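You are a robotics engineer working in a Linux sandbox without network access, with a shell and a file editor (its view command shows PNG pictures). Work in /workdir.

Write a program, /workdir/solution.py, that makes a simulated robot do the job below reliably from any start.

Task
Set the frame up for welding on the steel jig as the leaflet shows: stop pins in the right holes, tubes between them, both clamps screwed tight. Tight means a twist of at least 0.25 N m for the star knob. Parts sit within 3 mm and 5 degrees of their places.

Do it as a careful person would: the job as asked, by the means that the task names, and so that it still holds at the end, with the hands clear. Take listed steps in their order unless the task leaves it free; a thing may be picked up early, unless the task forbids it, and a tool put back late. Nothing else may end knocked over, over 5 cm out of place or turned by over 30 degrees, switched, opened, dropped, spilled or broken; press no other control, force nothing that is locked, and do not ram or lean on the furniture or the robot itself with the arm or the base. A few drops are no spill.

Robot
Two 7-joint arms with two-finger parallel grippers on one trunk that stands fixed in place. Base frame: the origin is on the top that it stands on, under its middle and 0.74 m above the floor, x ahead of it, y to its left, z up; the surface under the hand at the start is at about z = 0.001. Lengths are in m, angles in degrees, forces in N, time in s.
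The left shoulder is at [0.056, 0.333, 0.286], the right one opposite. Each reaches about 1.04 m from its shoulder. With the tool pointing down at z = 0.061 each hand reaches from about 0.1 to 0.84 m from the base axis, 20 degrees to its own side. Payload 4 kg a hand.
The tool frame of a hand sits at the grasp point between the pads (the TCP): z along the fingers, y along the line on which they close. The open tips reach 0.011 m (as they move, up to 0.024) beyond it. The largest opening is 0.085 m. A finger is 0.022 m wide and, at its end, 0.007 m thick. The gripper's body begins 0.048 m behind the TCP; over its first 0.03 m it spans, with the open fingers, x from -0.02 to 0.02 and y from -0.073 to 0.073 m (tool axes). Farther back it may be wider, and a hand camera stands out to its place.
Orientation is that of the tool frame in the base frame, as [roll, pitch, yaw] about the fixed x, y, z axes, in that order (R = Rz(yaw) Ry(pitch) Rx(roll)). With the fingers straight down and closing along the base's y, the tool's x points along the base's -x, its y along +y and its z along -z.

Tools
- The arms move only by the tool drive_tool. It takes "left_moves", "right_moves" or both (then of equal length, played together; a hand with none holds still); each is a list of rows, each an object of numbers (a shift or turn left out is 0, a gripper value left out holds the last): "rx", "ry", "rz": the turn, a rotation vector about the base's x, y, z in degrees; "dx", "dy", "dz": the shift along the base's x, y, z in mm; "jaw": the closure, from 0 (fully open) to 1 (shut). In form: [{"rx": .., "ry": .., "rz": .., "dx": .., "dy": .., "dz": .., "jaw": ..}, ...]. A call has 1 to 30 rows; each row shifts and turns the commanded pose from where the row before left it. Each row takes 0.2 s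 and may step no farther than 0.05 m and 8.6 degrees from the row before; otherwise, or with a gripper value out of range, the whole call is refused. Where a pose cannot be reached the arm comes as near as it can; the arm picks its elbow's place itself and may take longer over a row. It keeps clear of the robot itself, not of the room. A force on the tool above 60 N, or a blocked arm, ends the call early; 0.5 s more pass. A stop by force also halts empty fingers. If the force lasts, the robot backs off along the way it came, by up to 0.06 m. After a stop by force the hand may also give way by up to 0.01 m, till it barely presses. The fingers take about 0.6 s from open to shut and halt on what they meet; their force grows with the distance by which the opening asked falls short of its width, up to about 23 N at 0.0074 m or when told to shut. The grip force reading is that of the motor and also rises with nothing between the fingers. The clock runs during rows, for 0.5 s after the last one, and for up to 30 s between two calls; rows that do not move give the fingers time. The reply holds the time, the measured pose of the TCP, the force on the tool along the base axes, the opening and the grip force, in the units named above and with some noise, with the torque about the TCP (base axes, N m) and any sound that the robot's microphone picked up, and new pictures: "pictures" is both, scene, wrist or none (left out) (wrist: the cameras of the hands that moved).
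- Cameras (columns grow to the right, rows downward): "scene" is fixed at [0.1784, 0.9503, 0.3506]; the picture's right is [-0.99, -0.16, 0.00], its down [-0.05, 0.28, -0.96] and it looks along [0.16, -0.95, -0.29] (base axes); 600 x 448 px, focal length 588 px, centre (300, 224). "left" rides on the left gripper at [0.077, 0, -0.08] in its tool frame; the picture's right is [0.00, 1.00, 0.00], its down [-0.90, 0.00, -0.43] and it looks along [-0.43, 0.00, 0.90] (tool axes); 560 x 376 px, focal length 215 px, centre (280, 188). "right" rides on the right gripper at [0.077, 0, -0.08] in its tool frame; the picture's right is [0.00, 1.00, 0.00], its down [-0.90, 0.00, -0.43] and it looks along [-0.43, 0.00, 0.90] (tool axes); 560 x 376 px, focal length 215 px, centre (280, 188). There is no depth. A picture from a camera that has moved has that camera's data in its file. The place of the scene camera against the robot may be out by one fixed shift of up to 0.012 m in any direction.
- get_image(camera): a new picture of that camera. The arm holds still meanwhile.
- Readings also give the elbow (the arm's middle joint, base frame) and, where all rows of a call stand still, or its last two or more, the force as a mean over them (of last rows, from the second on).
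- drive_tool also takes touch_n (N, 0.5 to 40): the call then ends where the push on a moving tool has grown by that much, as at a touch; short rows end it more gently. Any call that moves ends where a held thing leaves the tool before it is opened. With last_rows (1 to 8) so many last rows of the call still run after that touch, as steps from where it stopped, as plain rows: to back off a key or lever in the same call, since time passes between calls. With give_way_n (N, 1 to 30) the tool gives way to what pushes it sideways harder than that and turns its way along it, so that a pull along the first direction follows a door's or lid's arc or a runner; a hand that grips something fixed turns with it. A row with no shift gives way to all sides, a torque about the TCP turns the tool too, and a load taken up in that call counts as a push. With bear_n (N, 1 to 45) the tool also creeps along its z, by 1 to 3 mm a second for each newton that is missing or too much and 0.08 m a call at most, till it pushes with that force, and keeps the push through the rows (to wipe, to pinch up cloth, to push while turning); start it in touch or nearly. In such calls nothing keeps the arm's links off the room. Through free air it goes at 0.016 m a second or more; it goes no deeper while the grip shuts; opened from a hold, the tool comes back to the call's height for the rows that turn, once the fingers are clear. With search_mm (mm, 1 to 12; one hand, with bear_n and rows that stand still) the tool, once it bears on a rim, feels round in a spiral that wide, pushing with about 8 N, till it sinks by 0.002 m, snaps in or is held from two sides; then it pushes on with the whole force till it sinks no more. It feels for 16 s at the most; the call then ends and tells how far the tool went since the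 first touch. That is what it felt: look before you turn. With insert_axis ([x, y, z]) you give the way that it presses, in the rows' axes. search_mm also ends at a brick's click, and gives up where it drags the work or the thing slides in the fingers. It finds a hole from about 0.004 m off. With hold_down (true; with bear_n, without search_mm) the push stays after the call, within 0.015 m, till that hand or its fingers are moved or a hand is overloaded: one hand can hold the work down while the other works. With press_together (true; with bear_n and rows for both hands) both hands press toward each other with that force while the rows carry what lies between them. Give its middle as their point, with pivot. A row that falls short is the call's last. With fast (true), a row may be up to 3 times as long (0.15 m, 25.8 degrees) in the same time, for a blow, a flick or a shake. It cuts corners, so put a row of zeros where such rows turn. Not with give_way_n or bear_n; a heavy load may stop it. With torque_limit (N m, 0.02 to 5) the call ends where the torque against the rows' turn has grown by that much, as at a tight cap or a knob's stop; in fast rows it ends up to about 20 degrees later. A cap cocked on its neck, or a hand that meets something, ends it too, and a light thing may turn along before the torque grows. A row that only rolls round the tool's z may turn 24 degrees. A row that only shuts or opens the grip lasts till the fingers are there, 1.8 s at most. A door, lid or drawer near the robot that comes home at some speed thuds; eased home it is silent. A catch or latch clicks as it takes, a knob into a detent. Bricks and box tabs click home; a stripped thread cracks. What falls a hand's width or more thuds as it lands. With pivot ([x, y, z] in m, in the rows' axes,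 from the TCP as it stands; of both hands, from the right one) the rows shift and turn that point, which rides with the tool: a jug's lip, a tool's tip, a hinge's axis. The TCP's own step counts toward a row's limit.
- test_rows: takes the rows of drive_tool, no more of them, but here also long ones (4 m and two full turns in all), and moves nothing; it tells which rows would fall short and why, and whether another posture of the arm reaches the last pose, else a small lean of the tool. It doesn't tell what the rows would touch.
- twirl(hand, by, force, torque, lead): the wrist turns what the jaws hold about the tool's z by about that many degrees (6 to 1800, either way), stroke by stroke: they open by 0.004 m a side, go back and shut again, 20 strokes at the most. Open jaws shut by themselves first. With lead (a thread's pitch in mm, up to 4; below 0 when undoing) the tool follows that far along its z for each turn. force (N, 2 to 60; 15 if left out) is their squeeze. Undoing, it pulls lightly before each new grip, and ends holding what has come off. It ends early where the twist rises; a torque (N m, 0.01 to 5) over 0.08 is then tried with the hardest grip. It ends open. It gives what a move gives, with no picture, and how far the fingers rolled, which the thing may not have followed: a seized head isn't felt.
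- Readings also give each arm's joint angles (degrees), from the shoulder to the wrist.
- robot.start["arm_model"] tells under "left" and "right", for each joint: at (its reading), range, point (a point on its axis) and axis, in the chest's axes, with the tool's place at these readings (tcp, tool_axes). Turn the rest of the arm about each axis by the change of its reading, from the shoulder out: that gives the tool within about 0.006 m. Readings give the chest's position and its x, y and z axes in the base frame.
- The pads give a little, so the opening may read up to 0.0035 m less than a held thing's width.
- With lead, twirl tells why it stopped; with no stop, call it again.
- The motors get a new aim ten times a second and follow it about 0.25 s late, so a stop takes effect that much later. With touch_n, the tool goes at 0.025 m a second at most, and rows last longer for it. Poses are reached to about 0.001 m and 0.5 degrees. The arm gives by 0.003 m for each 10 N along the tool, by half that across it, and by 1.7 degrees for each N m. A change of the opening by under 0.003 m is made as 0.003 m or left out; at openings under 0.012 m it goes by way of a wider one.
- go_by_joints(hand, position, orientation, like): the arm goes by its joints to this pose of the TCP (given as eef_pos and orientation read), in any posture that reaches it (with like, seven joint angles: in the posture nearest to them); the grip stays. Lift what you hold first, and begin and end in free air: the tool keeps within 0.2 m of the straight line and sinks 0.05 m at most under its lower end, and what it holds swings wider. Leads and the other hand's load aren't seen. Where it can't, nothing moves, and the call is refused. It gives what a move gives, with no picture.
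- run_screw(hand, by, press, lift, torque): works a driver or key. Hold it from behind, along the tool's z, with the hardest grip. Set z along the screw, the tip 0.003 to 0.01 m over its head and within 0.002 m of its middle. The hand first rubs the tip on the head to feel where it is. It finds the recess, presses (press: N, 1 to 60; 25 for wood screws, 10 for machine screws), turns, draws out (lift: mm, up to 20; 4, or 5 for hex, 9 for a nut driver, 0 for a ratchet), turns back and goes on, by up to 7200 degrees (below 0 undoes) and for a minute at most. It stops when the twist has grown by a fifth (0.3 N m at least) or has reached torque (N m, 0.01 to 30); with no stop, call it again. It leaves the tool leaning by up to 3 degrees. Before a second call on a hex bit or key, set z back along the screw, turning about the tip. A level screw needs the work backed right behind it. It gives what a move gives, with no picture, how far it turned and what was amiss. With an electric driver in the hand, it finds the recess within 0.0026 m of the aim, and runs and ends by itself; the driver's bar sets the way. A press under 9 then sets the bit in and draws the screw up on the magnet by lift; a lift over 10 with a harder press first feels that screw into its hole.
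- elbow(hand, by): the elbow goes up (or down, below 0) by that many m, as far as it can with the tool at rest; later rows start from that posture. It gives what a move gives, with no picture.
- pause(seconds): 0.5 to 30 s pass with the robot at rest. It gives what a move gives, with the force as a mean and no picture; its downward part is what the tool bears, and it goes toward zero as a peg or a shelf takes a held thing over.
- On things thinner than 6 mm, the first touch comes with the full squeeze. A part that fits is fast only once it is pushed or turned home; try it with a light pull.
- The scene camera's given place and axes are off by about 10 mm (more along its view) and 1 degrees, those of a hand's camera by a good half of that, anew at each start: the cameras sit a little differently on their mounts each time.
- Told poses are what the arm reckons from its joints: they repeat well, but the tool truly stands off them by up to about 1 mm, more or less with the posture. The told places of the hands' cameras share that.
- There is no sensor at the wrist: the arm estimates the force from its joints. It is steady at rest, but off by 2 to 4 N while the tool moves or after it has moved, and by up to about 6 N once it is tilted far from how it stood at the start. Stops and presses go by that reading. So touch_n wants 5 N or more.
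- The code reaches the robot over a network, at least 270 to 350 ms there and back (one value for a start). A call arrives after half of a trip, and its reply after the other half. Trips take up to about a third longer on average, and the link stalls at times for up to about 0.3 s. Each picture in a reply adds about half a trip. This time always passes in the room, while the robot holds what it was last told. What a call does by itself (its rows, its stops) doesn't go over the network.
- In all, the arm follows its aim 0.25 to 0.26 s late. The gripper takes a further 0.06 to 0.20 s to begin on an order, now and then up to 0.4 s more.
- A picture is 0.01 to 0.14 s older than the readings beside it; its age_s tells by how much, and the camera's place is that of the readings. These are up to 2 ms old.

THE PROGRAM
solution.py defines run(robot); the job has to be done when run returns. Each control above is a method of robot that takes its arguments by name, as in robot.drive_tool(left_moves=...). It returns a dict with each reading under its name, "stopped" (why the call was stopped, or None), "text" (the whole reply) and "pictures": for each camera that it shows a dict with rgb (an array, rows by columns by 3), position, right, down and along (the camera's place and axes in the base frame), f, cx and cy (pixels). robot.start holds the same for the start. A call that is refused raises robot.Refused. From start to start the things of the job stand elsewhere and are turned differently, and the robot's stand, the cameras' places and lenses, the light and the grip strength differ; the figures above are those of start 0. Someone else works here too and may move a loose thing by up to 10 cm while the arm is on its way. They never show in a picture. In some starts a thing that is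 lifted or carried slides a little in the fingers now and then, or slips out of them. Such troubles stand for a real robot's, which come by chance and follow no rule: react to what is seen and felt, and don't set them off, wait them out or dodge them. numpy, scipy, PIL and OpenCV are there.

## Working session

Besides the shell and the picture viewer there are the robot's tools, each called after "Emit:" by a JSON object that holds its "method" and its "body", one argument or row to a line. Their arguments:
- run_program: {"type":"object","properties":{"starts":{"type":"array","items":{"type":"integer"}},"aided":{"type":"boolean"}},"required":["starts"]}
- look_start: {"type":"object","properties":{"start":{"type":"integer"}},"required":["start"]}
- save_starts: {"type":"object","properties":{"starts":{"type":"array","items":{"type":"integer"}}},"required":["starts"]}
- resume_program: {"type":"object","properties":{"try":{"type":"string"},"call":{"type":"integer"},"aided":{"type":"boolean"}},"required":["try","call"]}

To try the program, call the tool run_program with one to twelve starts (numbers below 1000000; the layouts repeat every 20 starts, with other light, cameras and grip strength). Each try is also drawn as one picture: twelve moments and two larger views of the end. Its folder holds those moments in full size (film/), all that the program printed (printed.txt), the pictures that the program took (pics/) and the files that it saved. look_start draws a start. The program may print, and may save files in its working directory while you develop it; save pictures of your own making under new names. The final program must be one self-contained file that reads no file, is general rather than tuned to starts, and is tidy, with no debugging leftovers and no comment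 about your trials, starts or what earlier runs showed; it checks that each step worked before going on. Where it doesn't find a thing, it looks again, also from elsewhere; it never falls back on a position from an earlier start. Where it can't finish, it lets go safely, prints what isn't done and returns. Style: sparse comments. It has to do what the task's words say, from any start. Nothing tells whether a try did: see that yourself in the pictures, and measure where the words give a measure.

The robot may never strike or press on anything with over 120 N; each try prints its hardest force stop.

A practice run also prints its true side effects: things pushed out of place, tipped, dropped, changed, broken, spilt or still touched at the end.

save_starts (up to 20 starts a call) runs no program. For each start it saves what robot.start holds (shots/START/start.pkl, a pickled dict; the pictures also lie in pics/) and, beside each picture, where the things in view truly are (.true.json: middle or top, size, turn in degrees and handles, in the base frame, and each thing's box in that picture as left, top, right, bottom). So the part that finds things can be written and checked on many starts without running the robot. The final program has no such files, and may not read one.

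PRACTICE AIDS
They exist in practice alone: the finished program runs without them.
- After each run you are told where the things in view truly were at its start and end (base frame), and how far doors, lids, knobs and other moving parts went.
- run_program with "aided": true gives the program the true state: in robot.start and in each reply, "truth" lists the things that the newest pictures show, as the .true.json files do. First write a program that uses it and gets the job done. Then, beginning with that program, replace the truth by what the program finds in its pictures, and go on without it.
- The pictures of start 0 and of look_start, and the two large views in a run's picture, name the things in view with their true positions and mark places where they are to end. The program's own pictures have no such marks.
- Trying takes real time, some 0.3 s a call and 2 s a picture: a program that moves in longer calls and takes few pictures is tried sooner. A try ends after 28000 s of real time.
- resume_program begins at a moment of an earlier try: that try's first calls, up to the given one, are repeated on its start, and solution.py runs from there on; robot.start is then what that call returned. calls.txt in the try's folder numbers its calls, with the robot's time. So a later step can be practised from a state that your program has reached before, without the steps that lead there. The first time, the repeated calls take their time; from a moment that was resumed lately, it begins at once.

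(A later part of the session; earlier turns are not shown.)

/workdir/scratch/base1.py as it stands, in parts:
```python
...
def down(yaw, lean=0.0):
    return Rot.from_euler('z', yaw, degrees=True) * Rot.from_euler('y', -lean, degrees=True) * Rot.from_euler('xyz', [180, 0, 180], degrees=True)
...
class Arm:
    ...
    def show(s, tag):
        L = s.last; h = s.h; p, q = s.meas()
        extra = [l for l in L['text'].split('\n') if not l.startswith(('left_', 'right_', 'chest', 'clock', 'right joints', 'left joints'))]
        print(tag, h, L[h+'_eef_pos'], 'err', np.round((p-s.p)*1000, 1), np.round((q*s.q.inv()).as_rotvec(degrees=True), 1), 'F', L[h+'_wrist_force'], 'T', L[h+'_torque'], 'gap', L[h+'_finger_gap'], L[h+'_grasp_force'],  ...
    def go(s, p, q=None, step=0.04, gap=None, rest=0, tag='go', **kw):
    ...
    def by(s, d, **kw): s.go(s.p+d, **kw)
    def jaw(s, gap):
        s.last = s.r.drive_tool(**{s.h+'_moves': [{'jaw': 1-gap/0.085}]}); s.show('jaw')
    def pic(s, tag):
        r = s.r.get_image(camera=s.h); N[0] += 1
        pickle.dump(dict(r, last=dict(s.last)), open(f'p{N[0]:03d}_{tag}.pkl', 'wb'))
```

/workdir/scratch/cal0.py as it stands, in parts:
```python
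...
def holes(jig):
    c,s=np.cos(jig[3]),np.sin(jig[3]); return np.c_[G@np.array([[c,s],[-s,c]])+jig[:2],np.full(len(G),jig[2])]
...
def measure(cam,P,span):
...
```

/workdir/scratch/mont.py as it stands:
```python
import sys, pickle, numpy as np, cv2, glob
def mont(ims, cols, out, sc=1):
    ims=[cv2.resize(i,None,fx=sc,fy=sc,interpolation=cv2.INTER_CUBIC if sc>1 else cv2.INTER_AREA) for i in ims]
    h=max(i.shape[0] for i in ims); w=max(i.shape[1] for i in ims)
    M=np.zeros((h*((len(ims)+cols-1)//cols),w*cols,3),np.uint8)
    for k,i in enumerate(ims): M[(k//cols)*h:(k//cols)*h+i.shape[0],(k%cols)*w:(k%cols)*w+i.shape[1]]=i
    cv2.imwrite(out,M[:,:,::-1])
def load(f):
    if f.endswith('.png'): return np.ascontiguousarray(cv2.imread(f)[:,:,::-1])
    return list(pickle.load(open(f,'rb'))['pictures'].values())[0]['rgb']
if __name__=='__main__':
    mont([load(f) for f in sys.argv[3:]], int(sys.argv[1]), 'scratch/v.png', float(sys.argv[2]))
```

View /workdir/scratch/v.png

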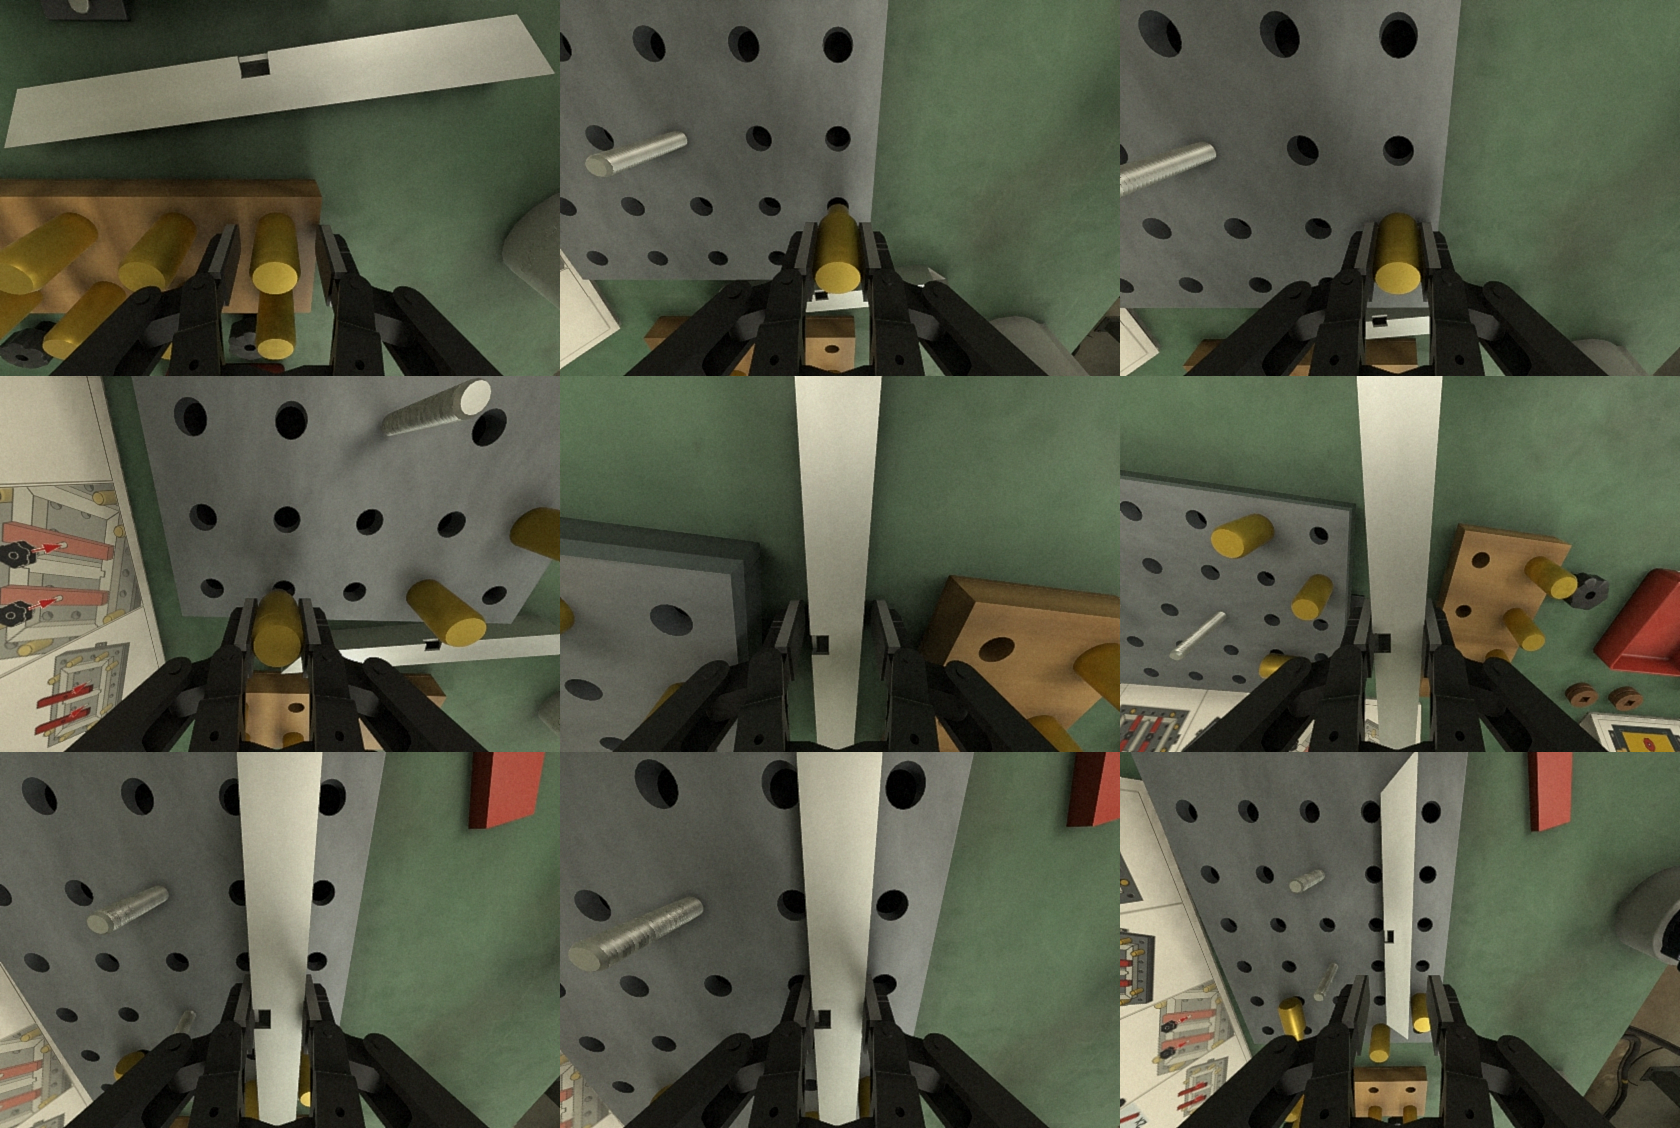

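```bash
cd /workdir
cat > scratch/cal1.py <<'E'
import sys; sys.path.insert(0,'scratch')
import io, contextlib
with contextlib.redirect_stdout(io.StringIO()): from cal0 import *
h='right'
D=[pickle.load(open(f,'rb')) for f in sorted(glob.glob('runs/005_start0/p*cal.pkl'))]
c0=np.r_[7.43e-3,-0.01e-3,2.38e-3,np.radians([.08,-.36,-.09]),0,0,0,0]
jig=np.array([.3819,.005,.0358,0.0008]); obs=[]
cams=[Cam(d['pictures'][h],c0) for d in D]
for ci,c in enumerate(cams):
    L=D[ci]['last']; q=Rot.from_euler('xyz',L[h+'_orientation'],degrees=True)
    print(ci,np.round(q.inv().apply(c.p0-L[h+'_eef_pos'])*1000,1),np.round((q.inv()*Rot.from_matrix(c.R0)).as_euler('xyz',degrees=True),2), 'world', np.round((c.p0-L[h+'_eef_pos']-q.apply([.0767,0,-.0801]))*1000,1))
    for k,P in enumerate(holes(jig)):
        m=measure(c,P,0)
        if m: obs.append((ci,k,*m[0]))
obs=np.array(obs)
for model in 'ABC':
    if model!='A':
        for c,d in zip(cams,D):
            L=d['last']; q=Rot.from_euler('xyz',L[h+'_orientation'],degrees=True)
            c.p0=np.array(L[h+'_eef_pos'])+q.apply([.0767,0,-.0801])
            if model=='C': c.R0=q.as_matrix()@np.array([[0,1,0],[-.9023,0,-.4311],[-.4311,0,.9023]]).T
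    def res(x):
        cc=np.zeros(10); cc[:6]=x[4:]; H=holes(x[:4]); out=[]
        for ci,c in enumerate(cams):
            c.set(cc); o=obs[obs[:,0]==ci]
            out.append((c.hit(o[:,2:4],x[2])-H[o[:,1].astype(int)])[:,:2].ravel()*1000)
        return np.concatenate(out)
    f=least_squares(res,np.r_[jig,c0[:6]],loss='soft_l1',f_scale=0.5,x_scale='jac'); r=f.fun.reshape(-1,2)
    np.set_printoptions(suppress=True)
    print(model,np.round(f.x[:4]*[1000,1000,1000,57.3],2),np.round(f.x[4:7]*1000,2),np.round(np.degrees(f.x[7:]),2),f.fun.std().round(3))
    print('  per view',[tuple(r[obs[:,0]==ci].mean(0).round(2).tolist()) for ci in range(9)])
E
python3 scratch/cal1.py
```

```text
0 [ 76.4  -0.2 -80.2] [-25.52   0.11  89.96] world [ 0.3 -0.3  0.1]
1 [ 76.4  -0.1 -80.7] [-2.552e+01  3.000e-02  8.991e+01] world [ 0.5 -0.2  0.4]
2 [ 76.3  -0.3 -80.2] [-2.552e+01  5.000e-02  8.989e+01] world [ 0.3 -0.4  0.1]
3 [ 76.4  -0.  -80.6] [-2.554e+01  4.000e-02  8.998e+01] world [ 0.3 -0.1  0.5]
4 [ 76.4   0.5 -80.4] [-2.543e+01  8.000e-02  8.994e+01] world [ 0.5 -0.3  0.3]
5 [ 76.9   0.6 -80.4] [-2.541e+01  6.000e-02  8.995e+01] world [0.6 0.2 0.3]
6 [ 77.5   0.7 -80.2] [-25.38  -0.11  89.97] world [ 0.8 -0.7  0.1]
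7 [ 77.6   0.3 -80.3] [-2.546e+01 -8.000e-02  8.989e+01] world [ 0.9 -0.3  0.2]
8 [ 77.2  -0.6 -80.4] [-2.556e+01 -4.000e-02  8.999e+01] world [ 0.6 -0.5  0.3]
A [381.82   4.84  34.71   0.03] [ 7.46 -0.4   3.18] [ 0.08 -0.37 -0.08] 0.185
  per view [(0.12, 0.05), (0.02, -0.03), (-0.16, 0.01), (-0.09, -0.06), (0.03, -0.15), (-0.11, 0.08), (0.08, -0.1), (0.09, 0.03), (-0.03, 0.23)]
B [381.24   5.2   34.8    0.04] [ 7.47 -0.64  2.81] [ 0.05 -0.36 -0.08] 0.206
  per view [(0.24, 0.07), (-0.01, -0.15), (-0.15, 0.17), (-0.18, -0.08), (0.11, 0.06), (-0.12, -0.22), (0.09, 0.17), (0.01, -0.07), (-0.09, 0.03)]
C [380.97   4.86  34.9    0.02] [ 7.43 -0.51  2.63] [ 0.13 -0.34 -0.11] 0.182
  per view [(0.13, -0.14), (0.0, -0.11), (-0.02, 0.23), (-0.14, 0.14), (0.04, 0.08), (-0.07, -0.11), (-0.01, 0.04), (0.0, -0.03), (0.01, -0.02)]
```

```bash
cd /workdir
cat scratch/base1.py > solution.py; cat >> solution.py <<'E'

def run(robot):
    R, L = Arm(robot, 'right'), Arm(robot, 'left')
    J = np.array([0.381, 0.005, 0])
    def setdown(A, t, z):
        A.go(t+[0, 0, z+0.012], rest=2, tag=None); A.go(t+[0, 0, z-0.005], step=0.004, touch_n=8, tag='down')
    R.go((0.4, -0.35, 0.25), down(-60), tag=None)
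    L.go((0.296, 0.225, 0.13), down(8), gap=0.04, tag=None); L.go((0.296, 0.225, 0.026), rest=2, tag=None); L.jaw(0); L.by([0, 0, 0.11], step=0.02, tag=None)
    t = J+[-0.0745, 0, 0]
    L.go(t+[0, 0, 0.136], down(90), tag=None); setdown(L, t, 0.061); L.jaw(0.035); L.by([0, 0, 0.1], tag=None)
    L.go((0.4, 0.4, 0.2), tag=None)
    R.go((0.438, -0.215, 0.13), down(13), gap=0.04, tag=None); R.go((0.438, -0.215, 0.026), rest=2, tag=None); R.jaw(0); R.by([0, 0, 0.11], step=0.02, tag=None)
    t = J+[0.0745, 0, 0]
    R.go((0.38, -0.2, 0.136), tag=None); R.go(J+[0, 0, 0.136], tag=None); R.go(J+[0, 0, 0.136], down(-90), tag=None); R.go(t+[0, 0, 0.136], tag=None)
    setdown(R, t, 0.061); R.jaw(0.035); R.by([0, 0, 0.1], tag=None)
    R.go((0.442, -0.425, 0.14), down(-152), gap=0.04, tag=None); R.go((0.442, -0.425, 0.026), rest=2, tag=None); R.jaw(0); R.pic('crossheld'); R.by([0, 0, 0.11], step=0.02, tag=None)
    R.go(J+[0, 0, 0.136], down(-180), tag=None); R.go(J+[0, 0, 0.09], rest=2); R.pic('crossover'); R.go(J+[0, 0, 0.055], step=0.004, touch_n=8); R.pic('crossin'); R.jaw(0.033); R.by([0, 0, 0.1], tag=None); R.pic('crossleft')
    R.go((0.187, -0.166, 0.14), down(-72), gap=0.045, tag=None); R.go((0.187, -0.166, 0.026), rest=2); R.jaw(0); R.pic('barheld'); R.by([0, 0, 0.11], step=0.02, tag=None)
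    t = J+[0, 0.05, 0]
    R.go(t+[0, 0, 0.136], down(0), tag=None); R.go(t+[0, 0, 0.118], rest=2); R.pic('barover'); R.go(t+[0, 0, 0.08], step=0.004, touch_n=8); R.pic('barin'); R.jaw(0.04); R.by([0, 0, 0.1], tag=None)
    R.go((0.35, -0.4, 0.25), down(-60), tag=None)
    L.go((0.518, 0.448, 0.12), down(143-30), gap=0.06, tag=None); L.go((0.518, 0.448, 0.033), rest=2); L.pic('knobpre'); L.jaw(0); L.pic('knobheld'); L.by([0, 0, 0.11], step=0.02, tag=None)
    L.go(t+[0, 0, 0.143], down(120), tag=None); L.go(t+[0, 0, 0.125], rest=2); L.pic('knobover')
    L.go(t+[0, 0, 0.105], step=0.003, touch_n=6); L.pic('knobon')
    for i in range(4):
        L.last = robot.twirl(hand='left', by=720, force=15, torque=0.35, lead=1.25); L.show('twirl'); L.pic('twirl')
        print(L.last['left_joint angles'], [k for k in L.last if not k.startswith(('left_', 'right_'))])
    r = robot.drive_tool(left_moves=[{}], pictures='wrist'); print(list(r['pictures']), r['text'][-200:])
E
```

```text
(no output)
```

Emit:
{"method": "run_program", "body": {
  "starts": [0]
}}

```text
start 0: the program ran to its end; ended at 311 s after 69 calls; force stops 0; side effects: none; picture: runs/006_start0/film.png
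truly, at the start (base frame, m): stop pin middle [0.288, 0.364, 0.035], turned -90.0 degrees; stop pin middle [0.35, 0.364, 0.035], turned -90.0 degrees; stop pin middle [0.412, 0.364, 0.035], turned -90.0 degrees; stop pin middle [0.474, 0.364, 0.035], turned -90.0 degrees; stop pin middle [0.288, 0.306, 0.035], turned -90.0 degrees; stop pin middle [0.35, 0.306, 0.035], turned -90.0 degrees; stop pin middle [0.412, 0.306, 0.035], turned -90.0 degrees; stop pin middle [0.474, 0.306, 0.035], turned -90.0 degrees; long tube middle [0.296, 0.225, 0.013], turned -172.0 degrees; short tube middle [0.409, -0.299, 0.013], turned 1.0 degrees; long tube middle [0.438, -0.215, 0.013], turned 13.0 degrees; short tube middle [0.427, -0.349, 0.013], turned 3.0 degrees; cross tube middle [0.442, -0.425, 0.013], turned -62.0 degrees; clamp bar middle [0.187, -0.166, 0.008], turned 108.0 degrees; clamp bar middle [0.21, -0.37, 0.008], turned -120.0 degrees; star knob middle [0.518, 0.448, 0.014], turned 143.0 degrees
truly, at the end (base frame, m): stop pin middle [0.288, 0.364, 0.035], turned -90.0 degrees; stop pin middle [0.35, 0.364, 0.035], turned -90.0 degrees; stop pin middle [0.412, 0.364, 0.035], turned -90.0 degrees; stop pin middle [0.474, 0.364, 0.035], turned -90.0 degrees; stop pin middle [0.288, 0.306, 0.035], turned -90.0 degrees; stop pin middle [0.35, 0.306, 0.035], turned -90.0 degrees; stop pin middle [0.412, 0.306, 0.035], turned -90.0 degrees; stop pin middle [0.474, 0.306, 0.035], turned -90.0 degrees; long tube middle [0.307, 0.007, 0.048], turned -90.0 degrees; short tube middle [0.409, -0.292, 0.013], turned -5.0 degrees; long tube middle [0.435, -0.202, 0.013], turned 0.0 degrees; short tube middle [0.427, -0.349, 0.013], turned 3.0 degrees; cross tube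 middle [0.432, -0.243, 0.013], turned -90.0 degrees; clamp bar middle [0.187, -0.166, 0.008], turned 108.0 degrees; clamp bar middle [0.21, -0.37, 0.008], turned -120.0 degrees; star knob middle [0.381, 0.055, 0.088], turned 150.0 degrees
5, 0.22, -0.06] gap 0.0607 0.1 t 103.1 ['stops so far: 1']
jaw left [0.5181, 0.4485, 0.0337] err [0.1 0.5 0.7] [-0.  -0.2  0.2] F [0.2, -0.8, 1.5] T [0.16, 0.21, -0.06] gap 0.0408 22.8 t 105.7 ['stops so far: 1']
go left [0.3803, 0.0551, 0.1252] err [-0.7  0.1  0.2] [-0.  -0.1  0.2] F [-0.1, -0.2, 0.0] T [0.12, -0.07, 0.08] gap 0.0408 22.5 t 112.9 ['stops so far: 1']
go left [0.3817, 0.0549, 0.1177] err [ 0.7 -0.1 12.7] [ 0.  -0.2  0.2] F [0.8, -0.7, 2.3] T [0.04, 0.08, 0.14] gap 0.0405 22.4 t 115.5 ['stops so far: 1', "stopped in row 5 (left hand): the force on the tool changed by as much as was asked; the commanded pose now lies on the row's line, as far along as the tool got"]
twirl left [0.3816, 0.0546, 0.1149] err [-0.1 -0.3 -2.8] [   0.5   -0.8 -179.9] F [-1.0, 0.6, 0.2] T [-0.04, -0.17, -0.02] gap 0.0605 0.1 t 166.5 ['stops so far: 1', 'fingers rolled: 720.0', 'strokes: 5']
[1.2, 47.2, -64.0, 106.0, 49.5, 59.7, 153.9] ['stopped', 'text', 'clock', 'chest position', 'chest axes', 'stops so far', 'fingers rolled', 'strokes', 'pictures']
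twirl left [0.3817, 0.0544, 0.1123] err [ 0.  -0.5 -5.4] [5.000e-01 1.000e-01 1.798e+02] F [-1.2, 0.0, 0.0] T [-0.02, -0.16, 0.03] gap 0.0605 0.1 t 227.2 ['stops so far: 1', 'fingers rolled: 720.0', 'strokes: 5']
[1.7, 47.7, -63.6, 105.4, 49.1, 60.2, 154.7] ['stopped', 'text', 'clock', 'chest position', 'chest axes', 'stops so far', 'fingers rolled', 'strokes', 'pictures']
twirl left [0.3809, 0.0541, 0.1099] err [-0.8 -0.8 -7.8] [  -0.5    0.9 -122.1] F [-0.4, -1.4, 0.6] T [0.27, 0.0, -0.08] gap 0.0605 0.0 t 295.8 ['stops so far: 1', 'fingers rolled: 685.0', 'strokes: 6', 'stopped: the twist at the wrist rose to the torque asked for']
[8.5, 40.6, -49.2, 105.3, 37.7, 52.8, 106.6] ['stopped', 'text', 'clock', 'chest position', 'chest axes', 'stops so far', 'fingers rolled', 'strokes', 'pictures']
twirl left [0.3808, 0.0544, 0.1099] err [-0.9 -0.5 -7.8] [  -0.3    0.7 -135.5] F [1.5, 0.4, -0.3] T [0.11, 0.3, -0.09] gap 0.0605 0.1 t 309.0 ['stops so far: 1', 'fingers rolled: 1.0', 'strokes: 2', 'stopped: the twist at the wrist rose to the torque asked for']
[6.8, 42.0, -52.5, 105.5, 40.6, 54.1, 117.4] ['stopped', 'text', 'clock', 'chest position', 'chest axes', 'stops so far', 'fingers rolled', 'strokes', 'pictures']
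['left'] 0.5409, 0.6503]
left joints allow a turn about the tool's z of: [80.0, -360.0]
chest position: [0.0002, -0.0001, 0.2858]
chest axes: [[1.0, 0.0, 0.0], [0.0, 1.0, 0.0], [0.0, 0.0, 1.0]]
stops so far: 1
```

```bash
cd /workdir; d=$(ls -d runs/* | tail -1); cat $d/printed.txt | grep -v ^jaw | cut -c1-200 | head -9; python3 scratch/mont.py 3 1 $d/p002* $d/p004* $d/p006* $d/p007* $d/p009* $d/p010* $d/p011* $d/p012* $d/p015*
```

```text
down left [0.3074, 0.0049, 0.0618] err [ 0.9 -0.1  5.8] [ 0.1 -0.   0. ] F [-0.4, 1.4, 3.6] T [0.14, -0.01, 0.1] gap 0.0248 22.7 t 18.1 ["stopped in row 5 (left hand): the force on the tool changed by
down right [0.4554, 0.0051, 0.0589] err [-0.1  0.1  2.9] [-0.   0.   0.1] F [-0.1, -0.7, 3.8] T [0.0, 0.25, 0.19] gap 0.0 14.8 t 45.8 
go right [0.3913, -0.0547, 0.1048] err [ 10.3 -59.7  14.8] [-9.8  0.1  5. ] F [2.2, -0.6, 1.6] T [-0.4, 0.4, 0.06] gap 0.0 18.3 t 63.8 ['stops so far: 1', 'stopped in row 9 (right hand): the arm was b
go right [0.3912, -0.0548, 0.105] err [ 10.2 -59.8  50. ] [ 0.5 -0.  -0.3] F [2.6, -1.2, 1.4] T [-0.33, 0.49, 0.02] gap 0.0 18.2 t 65.8 ['stops so far: 1', "stopped in row 3 (right hand): the force on
go right [0.1877, -0.1666, 0.0901] err [ 0.7 -0.6 64.1] [-0.2  0.3  0.2] F [2.6, 1.9, -1.1] T [-0.24, 0.37, 0.26] gap 0.0447 0.0 t 77.4 ['right hand out of reach, approached as far as the arm can: row
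go right [0.3816, 0.054, 0.182] err [ 0.6 -1.  64. ] [-0.1 -0.1 -0.1] F [1.8, 2.4, -1.7] T [-0.45, 0.26, 0.16] gap 0.0 16.2 t 87.3 ['stops so far: 1']
go right [0.3813, 0.0536, 0.1434] err [ 0.3 -1.4 63.4] [-0.2 -0.1 -0. ] F [1.6, 1.2, -1.2] T [-0.27, 0.36, 0.23] gap 0.0 16.9 t 90.9 ['stops so far: 1']
go left [0.5182, 0.4487, 0.0338] err [0.2 0.7 0.8] [-0.  -0.2  0.2] F [0.3, -0.6, 1.3] T [0.15, 0.22, -0.06] gap 0.0607 0.1 t 103.1 ['stops so far: 1']
go left [0.3803, 0.0551, 0.1252] err [-0.7  0.1  0.2] [-0.  -0.1  0.2] F [-0.1, -0.2, 0.0] T [0.12, -0.07, 0.08] gap 0.0408 22.5 t 112.9 ['stops so far: 1']
```

View /workdir/scratch/v.png

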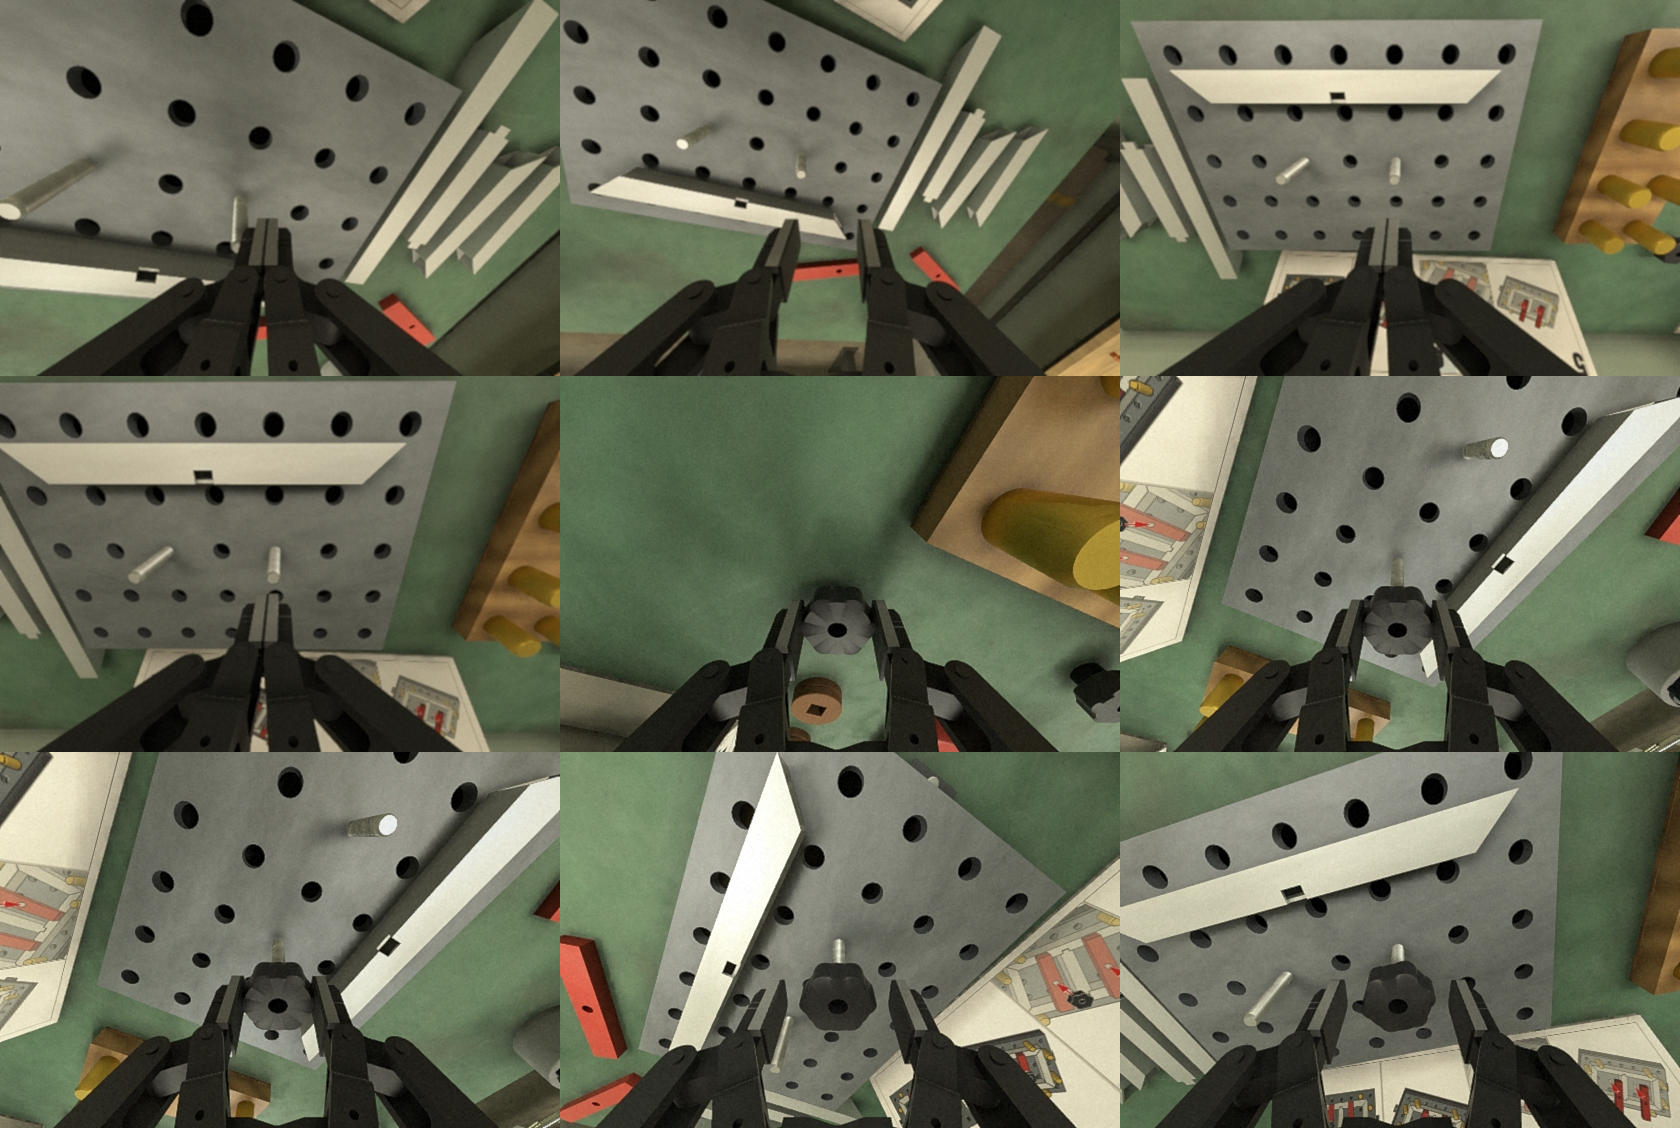

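```bash
cd /workdir; d=$(ls -d runs/* | tail -1); cat $d/printed.txt | grep right | cut -c1-520 | head -12; python3 scratch/mont.py 2 1 $d/p001* $d/p005*
```

```text
jaw right [0.4378, -0.2148, 0.0264] err [-0.2  0.2  0.4] [-0.2 -0.3  0.1] F [1.8, 0.7, -1.5] T [-0.12, 0.41, 0.14] gap 0.0248 22.3 t 32.0 
down right [0.4554, 0.0051, 0.0589] err [-0.1  0.1  2.9] [-0.   0.   0.1] F [-0.1, -0.7, 3.8] T [0.0, 0.25, 0.19] gap 0.0 14.8 t 45.8 
jaw right [0.4553, 0.005, 0.0588] err [-0.2  0.   2.8] [-0.1 -0.   0.1] F [1.5, 0.8, -2.0] T [-0.01, 0.19, 0.16] gap 0.0348 0.1 t 47.9 
jaw right [0.4427, -0.4246, 0.0257] err [ 0.7  0.4 -0.3] [ 0.3 -0.1  0. ] F [2.7, 0.8, -1.7] T [-0.19, 0.47, 0.18] gap 0.0253 22.7 t 56.6 
go right [0.3913, -0.0547, 0.1048] err [ 10.3 -59.7  14.8] [-9.8  0.1  5. ] F [2.2, -0.6, 1.6] T [-0.4, 0.4, 0.06] gap 0.0 18.3 t 63.8 ['stops so far: 1', 'stopped in row 9 (right hand): the arm was blocked (hand on something outside); the commanded pose is now the measured one']
go right [0.3912, -0.0548, 0.105] err [ 10.2 -59.8  50. ] [ 0.5 -0.  -0.3] F [2.6, -1.2, 1.4] T [-0.33, 0.49, 0.02] gap 0.0 18.2 t 65.8 ['stops so far: 1', "stopped in row 3 (right hand): the force on the tool changed by as much as was asked; the commanded pose now lies on the row's line, as far along as the tool got"]
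jaw right [0.3915, -0.0551, 0.1051] err [ 0.3 -0.3  0.1] [-0.1 -0.   0. ] F [2.4, 0.9, 0.5] T [-0.35, 0.39, 0.09] gap 0.0352 0.1 t 67.8 ['stops so far: 1']
go right [0.1877, -0.1666, 0.0901] err [ 0.7 -0.6 64.1] [-0.2  0.3  0.2] F [2.6, 1.9, -1.1] T [-0.24, 0.37, 0.26] gap 0.0447 0.0 t 77.4 ['right hand out of reach, approached as far as the arm can: row 2 (row 2: joint 4 at its end (1 is at the shoulder); short by 0.026 m and 0.0 degrees)', 'stops so far: 1']
jaw right [0.1877, -0.1668, 0.09] err [ 0.7 -0.8 64. ] [ 0.1  0.3 -0.2] F [2.0, 1.1, -2.0] T [-0.12, 0.34, 0.25] gap 0.0 16.0 t 79.0 ['stops so far: 1']
go right [0.3816, 0.054, 0.182] err [ 0.6 -1.  64. ] [-0.1 -0.1 -0.1] F [1.8, 2.4, -1.7] T [-0.45, 0.26, 0.16] gap 0.0 16.2 t 87.3 ['stops so far: 1']
go right [0.3813, 0.0536, 0.1434] err [ 0.3 -1.4 63.4] [-0.2 -0.1 -0. ] F [1.6, 1.2, -1.2] T [-0.27, 0.36, 0.23] gap 0.0 16.9 t 90.9 ['stops so far: 1']
jaw right [0.3818, 0.0536, 0.144] err [ 0.8 -1.4 64. ] [-0.1 -0.1 -0. ] F [1.5, 0.8, -1.0] T [-0.22, 0.34, 0.18] gap 0.04 0.1 t 92.9 ['stops so far: 1']
```

```bash
cd /workdir; d=$(ls -d runs/* | tail -1); sed -n 10,32p $d/calls.txt | tr '\n' ';'; ls $d/film
```

```text
10 21.1 s drive_tool;11 25.0 s drive_tool;12 28.6 s drive_tool;13 30.5 s drive_tool;14 32.0 s drive_tool;15 33.9 s drive_tool;16 35.3 s drive_tool;17 37.4 s drive_tool;18 40.9 s drive_tool;19 42.2 s drive_tool;20 43.8 s drive_tool;21 45.8 s drive_tool;22 47.9 s drive_tool;23 49.4 s drive_tool;24 53.2 s drive_tool;25 55.1 s drive_tool;26 56.6 s drive_tool;27 57.0 s get_image;28 59.3 s drive_tool;29 61.1 s drive_tool;30 63.8 s drive_tool;31 64.2 s get_image;32 65.8 s drive_tool;00_0s.png
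01_11s.png
02_25s.png
03_37s.png
04_49s.png
05_61s.png
06_73s.png
07_86s.png
08_99s.png
09_111s.png
10_227s.png
11_311s.png
```

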